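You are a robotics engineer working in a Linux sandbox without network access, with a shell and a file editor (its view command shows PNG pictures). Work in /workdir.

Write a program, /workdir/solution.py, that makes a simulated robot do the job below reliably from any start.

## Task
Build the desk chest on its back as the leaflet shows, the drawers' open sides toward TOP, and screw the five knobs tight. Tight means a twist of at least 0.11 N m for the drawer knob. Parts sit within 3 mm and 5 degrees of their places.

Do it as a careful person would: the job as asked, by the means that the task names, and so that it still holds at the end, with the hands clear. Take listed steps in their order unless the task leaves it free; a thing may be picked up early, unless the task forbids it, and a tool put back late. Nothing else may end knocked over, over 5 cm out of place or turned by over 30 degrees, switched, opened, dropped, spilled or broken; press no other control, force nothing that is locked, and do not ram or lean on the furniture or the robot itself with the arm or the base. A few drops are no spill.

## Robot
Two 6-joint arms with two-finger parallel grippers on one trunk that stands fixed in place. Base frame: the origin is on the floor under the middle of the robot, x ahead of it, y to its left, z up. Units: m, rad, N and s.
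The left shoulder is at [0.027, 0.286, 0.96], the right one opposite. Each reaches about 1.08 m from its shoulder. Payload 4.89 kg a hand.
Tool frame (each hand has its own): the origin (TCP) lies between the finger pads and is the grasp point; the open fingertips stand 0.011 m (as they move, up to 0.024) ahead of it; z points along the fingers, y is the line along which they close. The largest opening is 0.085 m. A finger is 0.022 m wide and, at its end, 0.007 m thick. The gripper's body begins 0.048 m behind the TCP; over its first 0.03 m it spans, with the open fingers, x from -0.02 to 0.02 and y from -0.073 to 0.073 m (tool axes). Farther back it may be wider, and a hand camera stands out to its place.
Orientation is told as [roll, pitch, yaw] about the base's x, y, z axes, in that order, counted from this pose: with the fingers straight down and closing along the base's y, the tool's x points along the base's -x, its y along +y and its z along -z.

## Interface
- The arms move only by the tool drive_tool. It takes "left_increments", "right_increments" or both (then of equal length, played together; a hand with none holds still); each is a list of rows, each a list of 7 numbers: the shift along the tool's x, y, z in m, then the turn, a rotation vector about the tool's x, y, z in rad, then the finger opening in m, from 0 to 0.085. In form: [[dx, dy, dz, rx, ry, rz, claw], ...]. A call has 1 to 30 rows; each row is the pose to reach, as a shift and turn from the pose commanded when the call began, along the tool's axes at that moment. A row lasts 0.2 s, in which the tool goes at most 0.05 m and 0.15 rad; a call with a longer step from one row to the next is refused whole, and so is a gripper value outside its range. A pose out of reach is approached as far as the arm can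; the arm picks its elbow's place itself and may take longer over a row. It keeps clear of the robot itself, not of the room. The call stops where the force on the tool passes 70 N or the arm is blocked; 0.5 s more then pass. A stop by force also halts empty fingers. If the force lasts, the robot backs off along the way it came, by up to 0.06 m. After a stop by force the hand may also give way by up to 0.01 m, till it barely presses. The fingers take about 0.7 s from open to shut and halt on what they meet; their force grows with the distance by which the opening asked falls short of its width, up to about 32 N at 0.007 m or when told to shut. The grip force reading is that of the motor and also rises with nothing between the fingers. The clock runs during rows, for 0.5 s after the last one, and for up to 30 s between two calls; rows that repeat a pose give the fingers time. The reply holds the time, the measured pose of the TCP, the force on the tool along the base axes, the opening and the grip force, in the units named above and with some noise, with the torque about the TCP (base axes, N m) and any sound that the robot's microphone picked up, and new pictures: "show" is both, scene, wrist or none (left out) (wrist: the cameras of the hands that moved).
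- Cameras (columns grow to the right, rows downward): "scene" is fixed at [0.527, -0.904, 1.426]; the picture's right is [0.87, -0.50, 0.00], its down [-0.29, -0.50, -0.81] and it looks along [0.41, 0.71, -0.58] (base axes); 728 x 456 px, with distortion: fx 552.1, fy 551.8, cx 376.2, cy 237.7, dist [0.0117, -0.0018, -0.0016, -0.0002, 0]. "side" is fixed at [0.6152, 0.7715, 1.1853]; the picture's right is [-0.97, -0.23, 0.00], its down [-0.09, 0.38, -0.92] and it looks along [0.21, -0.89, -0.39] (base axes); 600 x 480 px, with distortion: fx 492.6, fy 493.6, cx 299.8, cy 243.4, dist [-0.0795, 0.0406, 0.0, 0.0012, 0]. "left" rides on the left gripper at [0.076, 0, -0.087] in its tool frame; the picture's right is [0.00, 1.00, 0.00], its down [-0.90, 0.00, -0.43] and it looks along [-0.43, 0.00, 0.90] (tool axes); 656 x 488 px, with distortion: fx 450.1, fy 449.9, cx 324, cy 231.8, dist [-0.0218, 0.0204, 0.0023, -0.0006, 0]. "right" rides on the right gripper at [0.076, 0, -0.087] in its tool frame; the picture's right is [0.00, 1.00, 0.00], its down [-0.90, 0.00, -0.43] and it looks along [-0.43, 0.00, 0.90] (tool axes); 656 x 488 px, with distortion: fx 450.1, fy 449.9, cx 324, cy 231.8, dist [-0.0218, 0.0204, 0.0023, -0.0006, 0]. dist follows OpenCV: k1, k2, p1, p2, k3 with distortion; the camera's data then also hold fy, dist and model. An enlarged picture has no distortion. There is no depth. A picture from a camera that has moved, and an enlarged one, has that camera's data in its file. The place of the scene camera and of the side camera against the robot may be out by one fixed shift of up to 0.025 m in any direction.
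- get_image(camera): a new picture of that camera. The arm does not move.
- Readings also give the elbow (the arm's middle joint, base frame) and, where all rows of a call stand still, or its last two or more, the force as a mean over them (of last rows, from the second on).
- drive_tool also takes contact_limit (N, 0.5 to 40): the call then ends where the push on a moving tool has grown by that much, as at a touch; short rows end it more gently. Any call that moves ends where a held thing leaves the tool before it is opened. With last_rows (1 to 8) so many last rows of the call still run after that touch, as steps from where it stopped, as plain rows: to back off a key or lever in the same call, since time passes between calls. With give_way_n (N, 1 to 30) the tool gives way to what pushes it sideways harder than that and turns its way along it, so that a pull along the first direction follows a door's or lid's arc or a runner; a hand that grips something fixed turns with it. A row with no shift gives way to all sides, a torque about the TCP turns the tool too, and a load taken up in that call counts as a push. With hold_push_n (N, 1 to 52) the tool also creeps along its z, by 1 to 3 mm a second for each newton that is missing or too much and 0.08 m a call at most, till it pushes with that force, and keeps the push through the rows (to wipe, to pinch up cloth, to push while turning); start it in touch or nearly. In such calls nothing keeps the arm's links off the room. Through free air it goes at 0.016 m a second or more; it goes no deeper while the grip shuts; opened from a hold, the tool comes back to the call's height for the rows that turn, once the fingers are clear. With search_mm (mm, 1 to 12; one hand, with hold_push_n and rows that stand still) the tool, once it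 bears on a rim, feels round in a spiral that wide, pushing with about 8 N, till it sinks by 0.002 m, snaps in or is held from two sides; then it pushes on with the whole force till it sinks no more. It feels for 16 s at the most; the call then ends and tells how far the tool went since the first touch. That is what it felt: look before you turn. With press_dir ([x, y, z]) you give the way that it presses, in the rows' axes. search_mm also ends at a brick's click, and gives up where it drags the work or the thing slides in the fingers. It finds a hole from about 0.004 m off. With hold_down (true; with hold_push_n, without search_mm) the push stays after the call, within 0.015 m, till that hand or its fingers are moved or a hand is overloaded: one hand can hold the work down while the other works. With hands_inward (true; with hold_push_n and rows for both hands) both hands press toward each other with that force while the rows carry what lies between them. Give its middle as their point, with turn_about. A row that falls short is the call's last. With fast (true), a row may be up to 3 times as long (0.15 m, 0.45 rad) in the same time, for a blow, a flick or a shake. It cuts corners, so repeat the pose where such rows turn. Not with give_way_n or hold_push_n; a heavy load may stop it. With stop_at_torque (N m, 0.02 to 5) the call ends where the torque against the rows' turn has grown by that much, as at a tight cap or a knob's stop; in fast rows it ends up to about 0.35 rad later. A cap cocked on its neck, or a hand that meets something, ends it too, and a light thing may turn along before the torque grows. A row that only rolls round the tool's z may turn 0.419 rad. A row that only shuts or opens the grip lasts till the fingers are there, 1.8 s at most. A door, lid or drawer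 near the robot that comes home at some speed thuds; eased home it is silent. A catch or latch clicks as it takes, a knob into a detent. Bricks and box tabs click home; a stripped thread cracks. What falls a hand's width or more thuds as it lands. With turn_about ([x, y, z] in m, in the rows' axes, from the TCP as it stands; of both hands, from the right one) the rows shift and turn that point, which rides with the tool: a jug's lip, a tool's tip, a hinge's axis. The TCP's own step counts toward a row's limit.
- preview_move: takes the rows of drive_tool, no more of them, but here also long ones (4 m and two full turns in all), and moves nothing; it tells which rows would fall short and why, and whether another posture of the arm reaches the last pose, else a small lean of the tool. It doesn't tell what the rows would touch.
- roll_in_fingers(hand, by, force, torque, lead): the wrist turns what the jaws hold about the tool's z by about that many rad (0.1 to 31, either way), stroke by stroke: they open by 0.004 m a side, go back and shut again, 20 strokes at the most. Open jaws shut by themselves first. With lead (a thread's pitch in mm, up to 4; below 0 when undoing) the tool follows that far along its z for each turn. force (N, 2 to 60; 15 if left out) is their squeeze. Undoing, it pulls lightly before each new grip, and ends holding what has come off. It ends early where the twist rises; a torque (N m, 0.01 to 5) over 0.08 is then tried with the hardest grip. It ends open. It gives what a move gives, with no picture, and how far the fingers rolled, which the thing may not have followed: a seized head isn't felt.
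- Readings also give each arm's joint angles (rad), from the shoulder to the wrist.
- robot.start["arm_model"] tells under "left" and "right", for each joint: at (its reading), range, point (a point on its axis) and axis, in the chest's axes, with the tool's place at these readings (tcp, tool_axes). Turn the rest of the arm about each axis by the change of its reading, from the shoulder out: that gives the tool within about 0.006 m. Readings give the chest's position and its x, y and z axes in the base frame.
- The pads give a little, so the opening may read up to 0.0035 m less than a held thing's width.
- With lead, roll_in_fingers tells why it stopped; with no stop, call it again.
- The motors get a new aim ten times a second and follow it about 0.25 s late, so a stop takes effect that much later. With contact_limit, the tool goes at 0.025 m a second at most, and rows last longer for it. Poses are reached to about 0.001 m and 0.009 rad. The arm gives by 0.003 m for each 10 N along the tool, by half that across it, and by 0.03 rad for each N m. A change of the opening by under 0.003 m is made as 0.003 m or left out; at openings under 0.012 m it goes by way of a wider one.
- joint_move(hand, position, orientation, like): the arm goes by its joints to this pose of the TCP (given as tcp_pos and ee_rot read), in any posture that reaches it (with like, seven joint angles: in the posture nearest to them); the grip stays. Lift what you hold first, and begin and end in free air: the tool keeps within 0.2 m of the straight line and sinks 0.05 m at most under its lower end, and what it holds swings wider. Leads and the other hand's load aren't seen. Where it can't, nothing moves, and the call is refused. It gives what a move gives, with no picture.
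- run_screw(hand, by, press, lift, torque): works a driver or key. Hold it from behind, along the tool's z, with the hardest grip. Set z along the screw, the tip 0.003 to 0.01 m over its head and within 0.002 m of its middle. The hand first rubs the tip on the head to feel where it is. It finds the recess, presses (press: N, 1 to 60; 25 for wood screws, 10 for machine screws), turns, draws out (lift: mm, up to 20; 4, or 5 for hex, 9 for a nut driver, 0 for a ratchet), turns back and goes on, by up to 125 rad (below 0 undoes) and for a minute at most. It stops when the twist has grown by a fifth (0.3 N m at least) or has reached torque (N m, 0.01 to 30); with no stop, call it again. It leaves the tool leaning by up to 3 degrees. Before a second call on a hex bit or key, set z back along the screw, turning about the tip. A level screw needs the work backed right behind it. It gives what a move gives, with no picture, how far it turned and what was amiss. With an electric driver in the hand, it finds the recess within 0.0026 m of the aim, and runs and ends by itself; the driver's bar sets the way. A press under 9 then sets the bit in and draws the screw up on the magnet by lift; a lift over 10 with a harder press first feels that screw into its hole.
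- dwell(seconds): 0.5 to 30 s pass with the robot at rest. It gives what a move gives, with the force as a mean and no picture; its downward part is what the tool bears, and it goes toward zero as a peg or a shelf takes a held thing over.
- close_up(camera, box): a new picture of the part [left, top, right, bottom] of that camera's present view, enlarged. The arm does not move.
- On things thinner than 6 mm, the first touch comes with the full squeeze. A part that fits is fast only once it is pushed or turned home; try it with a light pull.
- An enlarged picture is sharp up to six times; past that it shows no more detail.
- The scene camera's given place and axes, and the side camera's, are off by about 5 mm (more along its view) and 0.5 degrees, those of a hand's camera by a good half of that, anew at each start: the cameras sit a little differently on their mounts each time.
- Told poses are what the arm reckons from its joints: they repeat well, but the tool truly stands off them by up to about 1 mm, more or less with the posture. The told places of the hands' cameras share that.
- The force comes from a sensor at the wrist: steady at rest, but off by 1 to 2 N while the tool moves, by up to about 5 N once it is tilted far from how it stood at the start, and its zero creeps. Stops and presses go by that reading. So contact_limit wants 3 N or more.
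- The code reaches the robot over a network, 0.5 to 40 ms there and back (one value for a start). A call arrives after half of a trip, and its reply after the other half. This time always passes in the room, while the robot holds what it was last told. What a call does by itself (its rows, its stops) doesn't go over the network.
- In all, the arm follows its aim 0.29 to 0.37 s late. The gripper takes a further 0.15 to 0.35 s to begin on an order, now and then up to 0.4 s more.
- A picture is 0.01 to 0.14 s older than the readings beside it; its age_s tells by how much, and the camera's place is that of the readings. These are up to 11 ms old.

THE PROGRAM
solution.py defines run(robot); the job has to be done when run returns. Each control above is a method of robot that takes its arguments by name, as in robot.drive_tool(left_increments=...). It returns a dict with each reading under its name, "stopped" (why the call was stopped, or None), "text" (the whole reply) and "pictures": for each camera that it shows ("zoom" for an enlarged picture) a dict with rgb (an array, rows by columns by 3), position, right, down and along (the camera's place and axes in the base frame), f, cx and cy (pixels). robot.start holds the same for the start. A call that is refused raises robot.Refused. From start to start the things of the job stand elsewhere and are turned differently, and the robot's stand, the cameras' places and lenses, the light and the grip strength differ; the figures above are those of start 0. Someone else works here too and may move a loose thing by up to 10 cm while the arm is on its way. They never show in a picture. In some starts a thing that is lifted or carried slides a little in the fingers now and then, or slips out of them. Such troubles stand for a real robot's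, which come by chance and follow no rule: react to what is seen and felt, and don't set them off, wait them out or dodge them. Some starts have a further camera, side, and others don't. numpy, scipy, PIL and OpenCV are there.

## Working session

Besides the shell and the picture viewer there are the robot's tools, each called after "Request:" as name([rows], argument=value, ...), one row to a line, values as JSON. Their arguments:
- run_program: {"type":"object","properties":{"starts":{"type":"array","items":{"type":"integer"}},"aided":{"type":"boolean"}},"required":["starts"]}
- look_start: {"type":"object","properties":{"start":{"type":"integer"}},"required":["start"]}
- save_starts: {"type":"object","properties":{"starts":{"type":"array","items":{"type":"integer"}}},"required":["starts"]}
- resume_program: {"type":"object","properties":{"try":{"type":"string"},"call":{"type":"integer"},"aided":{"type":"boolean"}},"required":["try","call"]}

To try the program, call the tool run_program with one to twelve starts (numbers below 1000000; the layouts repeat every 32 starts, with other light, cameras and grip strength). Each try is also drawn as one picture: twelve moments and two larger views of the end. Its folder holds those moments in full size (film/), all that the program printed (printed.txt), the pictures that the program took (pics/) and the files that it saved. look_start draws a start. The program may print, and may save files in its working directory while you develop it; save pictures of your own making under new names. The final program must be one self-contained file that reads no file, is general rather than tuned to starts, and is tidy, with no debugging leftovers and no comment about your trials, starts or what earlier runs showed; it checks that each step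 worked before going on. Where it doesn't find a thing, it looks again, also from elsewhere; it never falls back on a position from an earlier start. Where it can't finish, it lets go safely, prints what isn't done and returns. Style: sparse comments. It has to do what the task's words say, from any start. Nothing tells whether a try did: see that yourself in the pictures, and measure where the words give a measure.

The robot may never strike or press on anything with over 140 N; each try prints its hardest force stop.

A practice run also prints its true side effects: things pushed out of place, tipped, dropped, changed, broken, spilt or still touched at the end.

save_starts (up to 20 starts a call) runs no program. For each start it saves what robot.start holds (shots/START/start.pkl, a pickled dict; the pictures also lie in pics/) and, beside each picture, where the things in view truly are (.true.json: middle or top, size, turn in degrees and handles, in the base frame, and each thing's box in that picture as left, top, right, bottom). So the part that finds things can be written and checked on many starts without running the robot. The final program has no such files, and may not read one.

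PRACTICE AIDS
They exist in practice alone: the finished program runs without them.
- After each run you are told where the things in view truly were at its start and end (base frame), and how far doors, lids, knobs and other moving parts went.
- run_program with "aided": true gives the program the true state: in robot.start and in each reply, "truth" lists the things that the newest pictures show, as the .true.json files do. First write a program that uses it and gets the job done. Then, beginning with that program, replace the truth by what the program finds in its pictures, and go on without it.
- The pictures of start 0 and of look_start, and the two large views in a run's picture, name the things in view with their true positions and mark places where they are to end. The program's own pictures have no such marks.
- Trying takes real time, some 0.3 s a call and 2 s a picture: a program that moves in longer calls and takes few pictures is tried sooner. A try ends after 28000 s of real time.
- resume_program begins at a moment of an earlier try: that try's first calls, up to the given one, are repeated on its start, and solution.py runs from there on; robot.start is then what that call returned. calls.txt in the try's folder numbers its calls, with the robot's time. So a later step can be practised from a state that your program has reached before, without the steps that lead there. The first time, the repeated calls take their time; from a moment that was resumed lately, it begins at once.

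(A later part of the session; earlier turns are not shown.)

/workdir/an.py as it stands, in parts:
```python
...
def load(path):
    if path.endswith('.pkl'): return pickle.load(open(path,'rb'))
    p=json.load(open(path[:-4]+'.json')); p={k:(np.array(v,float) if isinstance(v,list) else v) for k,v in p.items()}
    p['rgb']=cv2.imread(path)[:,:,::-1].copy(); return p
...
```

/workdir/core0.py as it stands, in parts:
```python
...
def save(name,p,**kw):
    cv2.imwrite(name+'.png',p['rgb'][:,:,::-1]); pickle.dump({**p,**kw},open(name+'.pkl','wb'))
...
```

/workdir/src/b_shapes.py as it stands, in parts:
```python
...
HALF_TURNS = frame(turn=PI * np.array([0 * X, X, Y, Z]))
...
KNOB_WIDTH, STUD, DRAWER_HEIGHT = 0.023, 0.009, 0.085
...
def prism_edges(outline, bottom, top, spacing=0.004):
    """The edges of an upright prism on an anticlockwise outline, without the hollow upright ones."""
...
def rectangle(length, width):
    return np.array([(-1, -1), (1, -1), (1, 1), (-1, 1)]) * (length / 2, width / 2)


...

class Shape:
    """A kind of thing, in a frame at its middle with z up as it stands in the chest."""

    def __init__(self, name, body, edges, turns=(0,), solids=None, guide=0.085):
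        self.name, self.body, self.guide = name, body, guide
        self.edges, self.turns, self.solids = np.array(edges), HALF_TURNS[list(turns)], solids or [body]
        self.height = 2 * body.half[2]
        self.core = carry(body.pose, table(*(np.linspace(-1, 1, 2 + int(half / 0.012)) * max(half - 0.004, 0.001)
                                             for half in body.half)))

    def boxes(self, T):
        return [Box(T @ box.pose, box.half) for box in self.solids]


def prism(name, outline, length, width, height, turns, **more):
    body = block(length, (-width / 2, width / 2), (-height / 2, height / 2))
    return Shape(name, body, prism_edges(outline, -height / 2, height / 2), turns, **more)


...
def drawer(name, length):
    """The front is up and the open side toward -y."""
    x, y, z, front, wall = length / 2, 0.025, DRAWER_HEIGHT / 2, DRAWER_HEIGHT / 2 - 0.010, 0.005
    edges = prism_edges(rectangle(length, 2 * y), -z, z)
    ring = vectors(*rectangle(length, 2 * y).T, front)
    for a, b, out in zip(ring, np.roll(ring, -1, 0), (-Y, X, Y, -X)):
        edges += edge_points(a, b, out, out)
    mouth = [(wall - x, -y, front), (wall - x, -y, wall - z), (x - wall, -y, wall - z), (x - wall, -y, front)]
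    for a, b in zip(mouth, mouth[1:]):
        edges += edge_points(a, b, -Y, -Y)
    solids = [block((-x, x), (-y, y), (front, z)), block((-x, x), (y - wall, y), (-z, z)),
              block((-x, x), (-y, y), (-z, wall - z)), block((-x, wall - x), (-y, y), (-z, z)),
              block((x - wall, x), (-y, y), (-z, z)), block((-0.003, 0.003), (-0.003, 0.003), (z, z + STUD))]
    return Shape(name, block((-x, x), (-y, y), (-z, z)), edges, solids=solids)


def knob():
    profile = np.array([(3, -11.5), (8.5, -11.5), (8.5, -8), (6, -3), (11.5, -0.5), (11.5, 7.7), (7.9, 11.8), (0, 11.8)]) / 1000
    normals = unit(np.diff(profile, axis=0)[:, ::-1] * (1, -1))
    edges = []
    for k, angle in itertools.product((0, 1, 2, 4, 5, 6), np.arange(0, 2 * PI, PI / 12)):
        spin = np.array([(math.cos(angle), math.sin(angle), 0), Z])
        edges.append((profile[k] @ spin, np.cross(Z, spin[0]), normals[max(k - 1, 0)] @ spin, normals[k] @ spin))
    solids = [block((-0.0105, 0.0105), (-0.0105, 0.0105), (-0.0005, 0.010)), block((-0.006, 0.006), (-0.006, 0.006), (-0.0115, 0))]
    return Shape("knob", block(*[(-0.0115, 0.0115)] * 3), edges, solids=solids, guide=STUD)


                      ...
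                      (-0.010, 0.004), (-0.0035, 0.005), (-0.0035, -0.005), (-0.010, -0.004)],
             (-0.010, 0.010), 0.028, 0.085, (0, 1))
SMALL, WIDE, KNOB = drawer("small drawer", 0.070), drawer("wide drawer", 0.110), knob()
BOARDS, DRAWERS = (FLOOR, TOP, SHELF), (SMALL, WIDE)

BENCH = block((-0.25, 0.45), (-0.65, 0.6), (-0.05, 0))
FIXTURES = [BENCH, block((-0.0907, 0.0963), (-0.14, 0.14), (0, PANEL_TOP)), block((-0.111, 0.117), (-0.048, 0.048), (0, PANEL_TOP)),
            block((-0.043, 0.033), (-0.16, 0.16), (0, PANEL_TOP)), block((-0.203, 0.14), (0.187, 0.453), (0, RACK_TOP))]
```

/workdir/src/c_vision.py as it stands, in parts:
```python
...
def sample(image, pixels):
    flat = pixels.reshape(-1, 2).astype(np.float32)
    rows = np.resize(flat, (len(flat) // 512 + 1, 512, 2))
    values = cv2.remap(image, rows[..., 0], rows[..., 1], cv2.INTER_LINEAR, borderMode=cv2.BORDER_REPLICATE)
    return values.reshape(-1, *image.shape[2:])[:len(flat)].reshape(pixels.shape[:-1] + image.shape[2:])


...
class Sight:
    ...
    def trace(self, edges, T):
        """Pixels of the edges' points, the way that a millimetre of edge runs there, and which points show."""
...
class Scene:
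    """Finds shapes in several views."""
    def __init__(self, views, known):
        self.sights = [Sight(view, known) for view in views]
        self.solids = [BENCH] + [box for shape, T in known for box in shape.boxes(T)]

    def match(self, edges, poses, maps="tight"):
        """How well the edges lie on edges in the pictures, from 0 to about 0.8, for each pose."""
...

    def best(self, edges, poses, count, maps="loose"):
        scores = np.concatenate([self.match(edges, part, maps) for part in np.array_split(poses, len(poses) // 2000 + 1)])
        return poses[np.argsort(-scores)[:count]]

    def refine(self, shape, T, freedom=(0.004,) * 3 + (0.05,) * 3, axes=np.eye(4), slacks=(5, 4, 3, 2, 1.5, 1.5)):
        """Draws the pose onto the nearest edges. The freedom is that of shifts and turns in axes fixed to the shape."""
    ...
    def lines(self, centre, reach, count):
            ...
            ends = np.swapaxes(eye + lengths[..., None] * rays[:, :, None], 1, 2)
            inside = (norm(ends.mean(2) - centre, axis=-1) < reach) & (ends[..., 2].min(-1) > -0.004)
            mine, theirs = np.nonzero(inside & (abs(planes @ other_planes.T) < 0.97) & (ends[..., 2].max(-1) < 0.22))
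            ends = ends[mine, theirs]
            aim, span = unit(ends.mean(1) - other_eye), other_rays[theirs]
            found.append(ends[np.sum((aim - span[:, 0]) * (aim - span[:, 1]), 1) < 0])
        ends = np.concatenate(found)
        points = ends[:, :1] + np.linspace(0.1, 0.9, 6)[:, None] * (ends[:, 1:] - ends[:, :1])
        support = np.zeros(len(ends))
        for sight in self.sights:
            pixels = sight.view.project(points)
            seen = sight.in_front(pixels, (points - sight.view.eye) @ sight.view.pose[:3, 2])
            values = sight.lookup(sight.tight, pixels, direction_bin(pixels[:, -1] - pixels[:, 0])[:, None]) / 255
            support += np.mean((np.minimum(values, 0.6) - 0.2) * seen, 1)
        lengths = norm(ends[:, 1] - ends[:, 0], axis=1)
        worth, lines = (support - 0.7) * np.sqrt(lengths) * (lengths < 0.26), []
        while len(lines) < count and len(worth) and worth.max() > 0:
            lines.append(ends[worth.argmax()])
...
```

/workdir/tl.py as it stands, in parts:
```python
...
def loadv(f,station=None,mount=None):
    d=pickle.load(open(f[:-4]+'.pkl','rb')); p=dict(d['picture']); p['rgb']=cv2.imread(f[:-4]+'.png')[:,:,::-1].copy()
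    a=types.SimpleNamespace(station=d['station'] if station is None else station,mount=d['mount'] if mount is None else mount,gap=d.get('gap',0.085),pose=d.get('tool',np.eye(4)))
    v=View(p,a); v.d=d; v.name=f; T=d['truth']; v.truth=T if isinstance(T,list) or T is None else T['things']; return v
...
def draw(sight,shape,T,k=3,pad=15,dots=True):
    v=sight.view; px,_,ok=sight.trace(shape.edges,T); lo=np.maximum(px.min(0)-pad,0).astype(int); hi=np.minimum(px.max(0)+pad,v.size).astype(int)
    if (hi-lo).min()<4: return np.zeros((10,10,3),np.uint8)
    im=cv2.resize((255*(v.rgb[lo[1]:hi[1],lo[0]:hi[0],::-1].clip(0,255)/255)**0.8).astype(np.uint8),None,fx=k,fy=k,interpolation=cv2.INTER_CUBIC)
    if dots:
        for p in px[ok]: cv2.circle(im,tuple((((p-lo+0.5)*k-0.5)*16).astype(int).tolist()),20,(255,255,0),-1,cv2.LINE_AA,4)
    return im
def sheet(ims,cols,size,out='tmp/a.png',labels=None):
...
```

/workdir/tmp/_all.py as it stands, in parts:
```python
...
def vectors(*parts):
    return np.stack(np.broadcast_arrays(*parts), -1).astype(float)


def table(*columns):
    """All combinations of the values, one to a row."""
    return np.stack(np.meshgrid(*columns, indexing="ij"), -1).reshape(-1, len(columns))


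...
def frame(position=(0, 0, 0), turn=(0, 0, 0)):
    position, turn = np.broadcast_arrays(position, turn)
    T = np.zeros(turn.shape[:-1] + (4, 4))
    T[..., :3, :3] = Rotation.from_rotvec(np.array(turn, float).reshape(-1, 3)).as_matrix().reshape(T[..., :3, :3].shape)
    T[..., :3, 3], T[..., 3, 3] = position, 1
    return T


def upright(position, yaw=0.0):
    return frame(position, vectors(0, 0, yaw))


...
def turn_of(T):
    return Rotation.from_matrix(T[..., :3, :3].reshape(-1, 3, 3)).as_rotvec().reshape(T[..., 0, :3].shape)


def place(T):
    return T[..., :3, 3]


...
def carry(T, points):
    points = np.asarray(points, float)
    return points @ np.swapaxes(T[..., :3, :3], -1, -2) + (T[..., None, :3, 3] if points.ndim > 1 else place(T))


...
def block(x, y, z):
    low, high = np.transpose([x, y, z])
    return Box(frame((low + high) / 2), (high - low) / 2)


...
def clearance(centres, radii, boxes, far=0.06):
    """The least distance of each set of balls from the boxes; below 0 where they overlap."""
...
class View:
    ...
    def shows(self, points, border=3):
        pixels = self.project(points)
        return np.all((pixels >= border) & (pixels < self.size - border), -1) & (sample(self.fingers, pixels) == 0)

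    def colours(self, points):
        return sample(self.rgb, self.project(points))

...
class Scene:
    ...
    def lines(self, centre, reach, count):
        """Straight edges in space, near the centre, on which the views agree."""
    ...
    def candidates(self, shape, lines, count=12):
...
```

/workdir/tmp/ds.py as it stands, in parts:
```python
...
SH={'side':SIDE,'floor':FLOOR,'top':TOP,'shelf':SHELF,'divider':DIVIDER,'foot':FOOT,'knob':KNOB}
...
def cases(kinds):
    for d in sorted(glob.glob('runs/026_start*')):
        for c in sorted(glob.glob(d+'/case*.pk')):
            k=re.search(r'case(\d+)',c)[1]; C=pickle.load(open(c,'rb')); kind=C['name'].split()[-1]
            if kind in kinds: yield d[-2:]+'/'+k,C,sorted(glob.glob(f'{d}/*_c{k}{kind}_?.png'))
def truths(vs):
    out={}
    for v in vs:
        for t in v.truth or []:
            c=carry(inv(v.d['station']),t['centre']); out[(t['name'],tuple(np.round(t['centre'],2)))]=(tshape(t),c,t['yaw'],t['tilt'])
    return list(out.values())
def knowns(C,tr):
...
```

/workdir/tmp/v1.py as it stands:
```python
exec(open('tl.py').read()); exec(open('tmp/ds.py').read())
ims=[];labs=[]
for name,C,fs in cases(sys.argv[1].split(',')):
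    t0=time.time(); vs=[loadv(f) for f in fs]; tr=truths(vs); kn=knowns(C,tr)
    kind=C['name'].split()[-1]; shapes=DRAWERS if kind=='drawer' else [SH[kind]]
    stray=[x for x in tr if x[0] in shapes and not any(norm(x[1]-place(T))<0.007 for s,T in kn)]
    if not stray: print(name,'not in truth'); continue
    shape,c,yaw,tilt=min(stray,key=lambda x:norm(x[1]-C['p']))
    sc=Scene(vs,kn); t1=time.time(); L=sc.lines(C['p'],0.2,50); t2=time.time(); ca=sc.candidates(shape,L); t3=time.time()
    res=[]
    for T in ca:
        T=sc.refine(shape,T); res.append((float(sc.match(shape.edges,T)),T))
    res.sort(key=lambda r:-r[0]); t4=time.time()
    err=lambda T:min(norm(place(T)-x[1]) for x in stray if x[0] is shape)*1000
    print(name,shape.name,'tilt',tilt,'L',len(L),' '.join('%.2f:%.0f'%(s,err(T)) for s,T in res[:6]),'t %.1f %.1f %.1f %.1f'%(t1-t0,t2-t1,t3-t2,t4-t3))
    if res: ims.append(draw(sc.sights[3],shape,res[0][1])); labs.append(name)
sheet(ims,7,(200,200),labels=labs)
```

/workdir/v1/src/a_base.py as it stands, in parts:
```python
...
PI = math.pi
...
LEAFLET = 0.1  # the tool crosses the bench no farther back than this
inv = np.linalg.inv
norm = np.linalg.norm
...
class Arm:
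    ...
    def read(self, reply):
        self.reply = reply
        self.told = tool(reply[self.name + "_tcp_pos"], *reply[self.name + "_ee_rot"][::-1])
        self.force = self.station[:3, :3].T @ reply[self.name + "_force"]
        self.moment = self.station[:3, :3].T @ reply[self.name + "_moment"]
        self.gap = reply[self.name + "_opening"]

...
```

View /workdir/tmp/a.png

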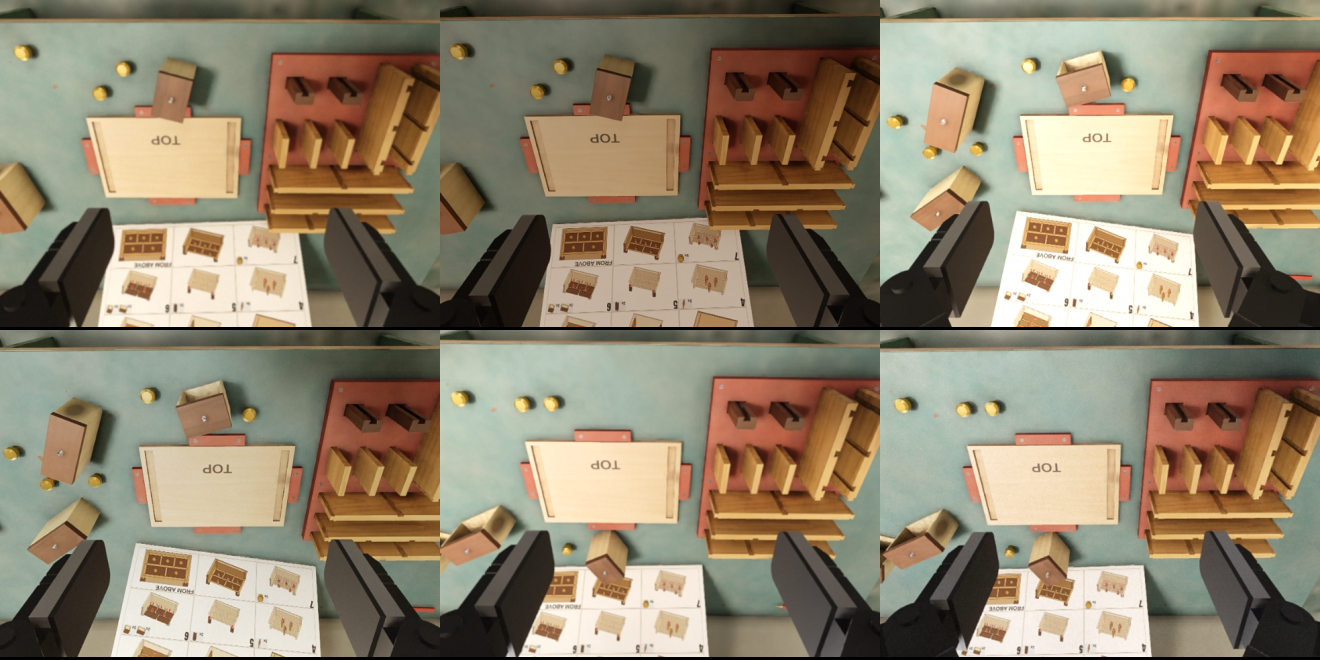

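```bash
cd /workdir && cat > tmp/v3.py <<'P'
exec(open('tl.py').read()); exec(open('tmp/ds.py').read())
ims=[]
for s in (33,38,46,42):
    d='runs/026_start%d'%s; vs=[]
    for h in 'lr':
        last=pickle.load(open(sorted(glob.glob(d+'/*_%s.pkl'%h))[-1],'rb'))
        vs+=[loadv(f,last['station'],last['mount']) for f in sorted(glob.glob(d+'/*_cal_%s.png'%h))]
    t0=time.time()
    def white(rgb): 
        l=np.log(rgb+5); return np.clip((rgb.min(-1)-90)/40,0,1)*(abs(l[...,0]-l[...,1]-0.07)<0.07)*(l[...,1]-l[...,2]<0.2)
    # plane search by photo-consistency
    best=[]
    for x,yaw,lean in table(np.arange(0.12,0.24,0.004),np.arange(-0.22,0.23,0.02),[0.52]):
        T=upright((x,0.1,0),yaw)@frame(turn=(0,lean,0)); g=carry(T,table([0],np.linspace(-0.08,0.08,25),np.linspace(0.02,0.12,16)))
        c=np.array([np.where(v.shows(g),np.log(v.colours(g)[:,2]+10),np.nan) for v in vs]); c-=np.nanmedian(c,1,keepdims=True)
        best.append((np.nanmean(np.nanstd(c,0)),x,yaw,lean))
    _,x,yaw,lean=min(best); print(s,min(best),time.time()-t0)
    T=upright((x,0.1,0),yaw)@frame(turn=(0,lean,0)); g=carry(T,vectors(0,np.arange(0.3,-0.3,-0.001),np.arange(0.33,-0.02,-0.001)[:,None]).reshape(-1,3))
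    c=np.array([np.where(v.shows(g)[:,None],v.colours(g),np.nan) for v in vs]); ims.append(np.nan_to_num(np.nanmedian(c,0)).reshape(350,600,3)[...,::-1].astype(np.uint8))
sheet(ims,2,(600,350))
P
python3 -W ignore tmp/v3.py
```

```text
33 (np.float32(0.15980387), np.float64(0.16400000000000003), np.float64(-0.06000000000000008), np.float64(0.52)) 2.575979709625244
38 (np.float32(0.12763424), np.float64(0.19600000000000006), np.float64(-0.22), np.float64(0.52)) 2.619837760925293
46 (np.float32(0.1064025), np.float64(0.2280000000000001), np.float64(0.09999999999999984), np.float64(0.52)) 2.396003484725952
42 (np.float32(0.14490966), np.float64(0.2280000000000001), np.float64(0.15999999999999978), np.float64(0.52)) 2.782158851623535
```

View /workdir/tmp/a.png

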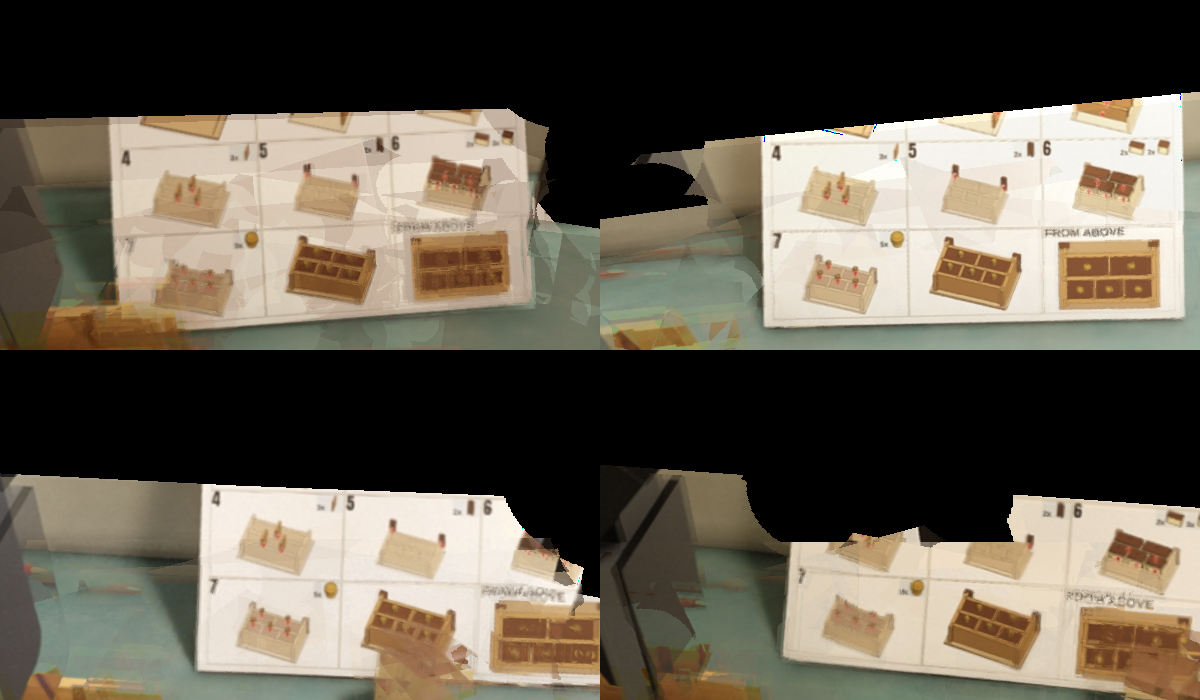

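```bash
cd /workdir && python3 - <<'P'
s=open('src/b_shapes.py').read()
s=s.replace('''    def __init__(self, name, body, edges, turns=(0,), solids=None, guide=0.085):
        self.name, self.body, self.guide = name, body, guide
''','''    def __init__(self, name, body, edges, turns=(0,), solids=None, guide=0.085, skin=None):
        self.name, self.body, self.guide = name, body, guide
        self.skin = skin or {pale: face_points(body)}
''')
s=s.replace('''class Shape:''','''def face_points(box, faces=(X, -X, Y, -Y, Z, -Z)):
    """Points on faces of a box, in the form of points on edges."""
    grids = [[[way] if way else np.linspace(-1, 1, 3 + 2 * int(half / 0.03) + 2)[1:-1] for way, half in zip(face, box.half)]
             for face in faces]
    return np.array([(point, face, face, face) for face, grid in zip(faces, grids)
                     for point in carry(box.pose, table(*grid) * box.half)])


def pale(red, yellow):
    return (red > 0.02) & (yellow > 1.15 * red)


def brown(red, yellow):
    return (red > 0.12) & (yellow < 1.15 * red)


def brass(red, yellow):
    return (yellow > 0.6) & (yellow > 1.7 * red)


class Shape:''')
s=s.replace('''def prism(name, outline, length, width, height, turns, **more):
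    body = block(length, (-width / 2, width / 2), (-height / 2, height / 2))
    return Shape(name, body, prism_edges(outline, -height / 2, height / 2), turns, **more)''','''def prism(name, outline, length, width, height, turns, guide=0.085, tint=pale):
    body = block(length, (-width / 2, width / 2), (-height / 2, height / 2))
    return Shape(name, body, prism_edges(outline, -height / 2, height / 2), turns, None, guide, {tint: face_points(body)})''')
s=s.replace('''    return Shape(name, block((-x, x), (-y, y), (-z, z)), edges, solids=solids)''','''    skin = {brown: face_points(solids[0]), pale: face_points(block((-x, x), (-y, y), (-z, front)), (X, -X, Y, -Y, -Z))}
    return Shape(name, block((-x, x), (-y, y), (-z, z)), edges, solids=solids, skin=skin)''')
s=s.replace('''edges, solids=solids, guide=STUD)''','''edges, solids=solids, guide=STUD,
                 skin={brass: np.array([(point, Z, Z, -Z) for point in table(*[(-0.006, 0, 0.006)] * 2, (-0.007, 0.004))])})''')
s=s.replace("0.028, 0.085, (0, 1))","0.028, 0.085, (0, 1), tint=brown)")
s=s.replace("BOARDS, DRAWERS =","LEAFLET = prism(\"leaflet\", rectangle(0.42, 0.002), (-0.21, 0.21), 0.002, 0.297, (0,))\nBOARDS, DRAWERS =")
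open('src/b_shapes.py','w').write(s)
s=open('src/c_vision.py').read()
s=s.replace('''        self.solids = [BENCH] + [box''','''        self.solids = FIXTURES[:-1] + [box''')
s=s.replace('''        support = np.zeros(len(ends))
''','''        free = clearance(points[:, ::5, None], 0, self.solids + FIXTURES[-1:], 0.005).max(1) > 0.004
        ends, points, support = ends[free], points[free], np.zeros(free.sum())
''')
s=s.replace('''    def best(self''','''    def tinted(self, shape, T):
        """The share of the shape's surface that has the right colour, for the worst of its colours."""
        shares = []
        for tint, points in shape.skin.items():
            rgb = np.concatenate([sample(sight.view.rgb, pixels[seen]) for sight in self.sights
                                  for pixels, _, seen in [sight.trace(points, T)]])
            right = tint(*-np.diff(np.log(rgb + 5)).T)[rgb[:, 0] < 245]
            shares.append((right.sum() + 2) / (len(right) + 2))
        return min(shares)

    def score(self, shape, T):
        return self.match(shape.edges, T) * min(1, 0.4 + 0.75 * self.tinted(shape, T))

    def best(self''')
s+='''
    def variant(self, shape, T):
        """The best fit among the ways that the shape can lie in the box that it fills at T."""
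        poses = [self.refine(shape, T @ shape.body.pose @ turn @ inv(shape.body.pose), slacks=(3, 2, 1.5, 1.5))
                 for turn in HALF_TURNS[:4 // len(shape.turns)][::1] if True]
        return max(((self.score(shape, T), T) for T in poses), key=lambda pair: pair[0])


def find_leaflet(views):
    """Finds the foot of the leaflet, then its sides."""
    scene, edges = Scene(views, []), LEAFLET.edges
    stance = frame(turn=0.52 * Y) @ upright(LEAFLET.body.half * Z, PI / 2)
    foot = edges[(edges[:, 0, 2] < -0.148) & (abs(edges[:, 0, 0]) < 0.12) & (edges[:, 0, 1] > 0)][::3]
    x, yaw = table(np.arange(0.11, 0.27, 0.0015), np.arange(-0.3, 0.3, 0.01)).T
    T, = scene.best(foot, upright(vectors(x, 0.08, 0), yaw) @ stance, 1)
    T, = scene.best(edges[(edges[:, 1, 2] == 1)][::3], T @ frame(np.arange(-0.2, 0.2, 0.001)[:, None] * X), 1)
    return scene.refine(LEAFLET, T)
'''
s=s.replace("for turn in HALF_TURNS[:4 // len(shape.turns)][::1] if True]","for turn in shape.variants]")
open('src/c_vision.py','w').write(s)
s=open('src/b_shapes.py').read()
s=s.replace('''        self.height = 2''','''        self.variants = HALF_TURNS[{1: [0, 1, 2, 3], 2: [0, 3], 4: [0]}[len(turns)]]
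        self.height = 2''')
open('src/b_shapes.py','w').write(s)
s=open('tmp/ds.py').read()
s+='''
def leaflet(name):
    d='runs/026_start'+name[:2]; f='tmp/leaf%s.npy'%name[:2]
    if not os.path.exists(f):
        last=pickle.load(open(sorted(glob.glob(d+'/*_r.pkl'))[-1],'rb'))
        vs=[loadv(g,last['station'],last['mount']) for g in sorted(glob.glob(d+'/*_cal_r.png'))]
        T=find_leaflet(vs); np.save(f,T); print('leaflet',name,carry(T,(0,0,-0.1485)),turn_of(T),Scene(vs,[]).match(LEAFLET.edges,T))
    return [(LEAFLET,np.load(f))]
'''
open('tmp/ds.py','w').write(s)
s=open('tmp/v1.py').read()
s=s.replace("kn=knowns(C,tr)","kn=knowns(C,tr)+leaflet(name)").replace("T=sc.refine(shape,T); res.append((float(sc.match(shape.edges,T)),T))","res.append(sc.variant(shape,sc.refine(shape,T)))")
s=s.replace("res.sort(key=lambda r:-r[0]);","res.sort(key=lambda r:-r[0]); res=[r for i,r in enumerate(res) if all(norm(place(r[1])-place(q[1]))>0.01 for q in res[:i])];").replace("res[:6]","res[:4]")
s=s.replace("'t %.1f","'tint %.2f'%(sc.tinted(shape,res[0][1]) if res else 0),'t %.1f")
open('tmp/v1.py','w').write(s)
P
python3 tmp/v1.py side,floor,top,shelf,divider,foot
```

```text
leaflet 33/1 [0.1736 0.0662 0.0049] [0.4013 0.4205 1.5806] 0.6602264336697022
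33/1 foot tilt 90 L 50 0.72:2 tint 0.72 t 4.1 2.0 0.7 0.6
33/2 foot tilt 0 L 50 0.63:2 tint 0.78 t 1.4 1.5 0.3 0.6
leaflet 34/1 [0.1533 0.135  0.0054] [0.4315 0.4025 1.4686] 0.5965213864235563
34/1 floor tilt 36 L 50 0.70:2 0.51:26 0.40:26 tint 0.99 t 3.7 2.0 1.1 0.7
34/2 top tilt 0 L 50 0.71:2 0.60:74 0.52:27 0.48:26 tint 1.00 t 1.4 2.5 0.9 0.9
34/3 shelf tilt 91 L 50 0.62:2 0.61:292 0.50:304 0.42:271 tint 1.00 t 1.5 2.5 1.0 0.6
leaflet 37/1 [0.1491 0.0778 0.0051] [0.4142 0.3961 1.4925] 0.6560087889607622
37/1 divider tilt 90 L 50 0.77:2 0.57:203 0.53:321 0.28:179 tint 0.94 t 3.7 1.6 0.9 0.3
37/2 divider tilt 0 L 50 0.75:2 0.62:229 0.58:239 0.53:239 tint 0.94 t 1.4 1.6 0.6 0.3
37/3 divider tilt 0 L 50 0.76:2 0.53:180 0.51:152 0.50:145 tint 1.00 t 1.4 1.7 0.4 0.4
leaflet 38/1 [0.1861 0.0244 0.0047] [0.4353 0.3567 1.354 ] 0.6952416676284641
38/1 divider tilt 0 L 50 0.77:2 0.56:20 0.30:124 tint 0.97 t 3.1 1.4 0.2 0.3
38/2 foot tilt 20 L 50 0.52:139 0.25:107 0.22:247 0.22:254 tint 0.99 t 1.5 1.8 0.5 0.5
38/3 foot tilt 0 L 50 0.47:6 0.47:13 0.27:65 tint 0.98 t 1.3 1.9 0.2 0.5
leaflet 39/1 [0.2248 0.0078 0.0057] [0.4181 0.4184 1.5272] 0.5582913706138968
39/1 divider tilt 90 L 50 0.79:1 0.29:74 tint 0.91 t 3.5 1.3 0.5 0.4
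39/2 foot tilt 0 L 50 0.60:1 0.55:241 0.45:245 0.33:239 tint 0.70 t 1.6 1.5 0.6 0.5
leaflet 41/1 [0.1762 0.1466 0.0055] [0.446  0.3713 1.3627] 0.6144553429863275
41/1 floor tilt 11 L 50 0.70:1 0.56:248 0.45:250 0.38:240 tint 1.00 t 3.3 1.8 1.0 0.6
41/2 top tilt 89 L 50 0.65:1 0.47:24 tint 0.98 t 1.4 1.6 1.0 0.8
41/3 shelf tilt 111 L 50 0.64:1 0.57:198 0.55:196 0.52:81 tint 1.00 t 1.4 1.6 0.9 0.8
leaflet 42/1 [0.2376 0.014  0.0052] [0.4326 0.4315 1.535 ] 0.5928001888370121
42/1 side tilt 90 L 50 0.64:2 0.42:20 0.39:13 tint 1.00 t 3.1 1.0 1.2 1.3
42/2 side tilt 151 L 50 0.63:2 0.61:1 0.42:122 0.40:29 tint 1.00 t 1.3 1.5 1.3 1.2
42/3 floor tilt 32 L 50 0.65:1 0.49:172 tint 1.00 t 1.3 1.5 1.3 0.7
leaflet 43/1 [0.2316 0.0514 0.005 ] [0.4395 0.4141 1.4798] 0.6735364330428741
43/1 foot tilt 0 L 50 0.66:2 0.52:80 0.51:138 0.49:142 tint 0.77 t 3.4 1.7 0.5 0.5
43/2 foot tilt 0 L 50 0.64:1 0.51:164 0.51:13 0.45:6 tint 0.94 t 1.4 1.6 0.2 0.5
leaflet 45/1 [0.1753 0.1024 0.0054] [0.4451 0.3637 1.3408] 0.655977318395772
45/1 foot tilt 115 L 50 0.53:3 0.44:200 0.35:212 0.26:208 tint 0.77 t 3.3 3.2 0.7 0.6
45/2 foot tilt 0 L 50 0.49:5 0.24:95 tint 1.00 t 1.5 2.6 0.2 0.6
leaflet 46/1 [ 0.2351 -0.0036  0.0045] [0.4211 0.4321 1.5617] 0.5595238095238094
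46/1 divider tilt 90 L 50 0.75:2 0.27:119 0.21:176 0.21:184 tint 0.99 t 3.7 1.1 0.8 0.3
46/2 divider tilt 90 L 50 0.76:2 0.70:1 tint 0.95 t 1.7 1.2 0.7 0.4
46/3 divider tilt 90 L 50 0.74:2 0.68:1 0.24:151 0.22:161 tint 0.97 t 1.6 1.2 1.2 0.4
```

```bash
cd /workdir && cat > tmp/v4.py <<'P'
exec(open('tl.py').read()); exec(open('tmp/ds.py').read())
ims=[];labs=[]
for name,C,fs in cases(['foot','drawer']):
    if name not in sys.argv[1].split(','): continue
    vs=[loadv(f) for f in fs]; tr=truths(vs); kn=knowns(C,tr)+leaflet(name)
    kind=C['name'].split()[-1]; shapes=DRAWERS if kind=='drawer' else [SH[kind]]
    stray=[x for x in tr if x[0] in shapes and not any(norm(x[1]-place(T))<0.007 for s,T in kn)]
    shape,c,yaw,tilt=min(stray,key=lambda x:norm(x[1]-C['p']))
    sc=Scene(vs,kn); L=sc.lines(C['p'],0.2,50)
    s,T=max((sc.variant(shape,sc.refine(shape,T)) for T in sc.candidates(shape,L)),key=lambda r:r[0])
    print(name,s,place(T)-c,turn_of(T),yaw,tilt)
    for k in (1,2,5): ims+=[draw(sc.sights[k],shape,T,4,8,d) for d in (False,True)]; labs+=[name]*2
sheet(ims,6,(230,260),labels=labs)
P
python3 tmp/v4.py 33/1,38/3,35/4,35/5
```

```text
33/1 0.7158833685531188 [-0.0008  0.0011 -0.0017] [-1.1408  1.2494  1.1336] -6.0 90
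leaflet 35/4 [0.1825 0.0986 0.0051] [0.4235 0.3846 1.4485] 0.6692239324137444
35/4 0.6787604949369656 [ 0.0049  0.0035 -0.0007] [ 1.4957 -0.5401 -0.5308] -39.0 90
35/5 0.652755525050369 [-0.0032  0.0012 -0.0014] [-1.0809  1.3975 -1.3882] -104.0 90
38/3 0.47458725092104026 [ 0.0049 -0.0035 -0.0009] [ 0.0108 -0.0028  1.6044] -90.0 0
```

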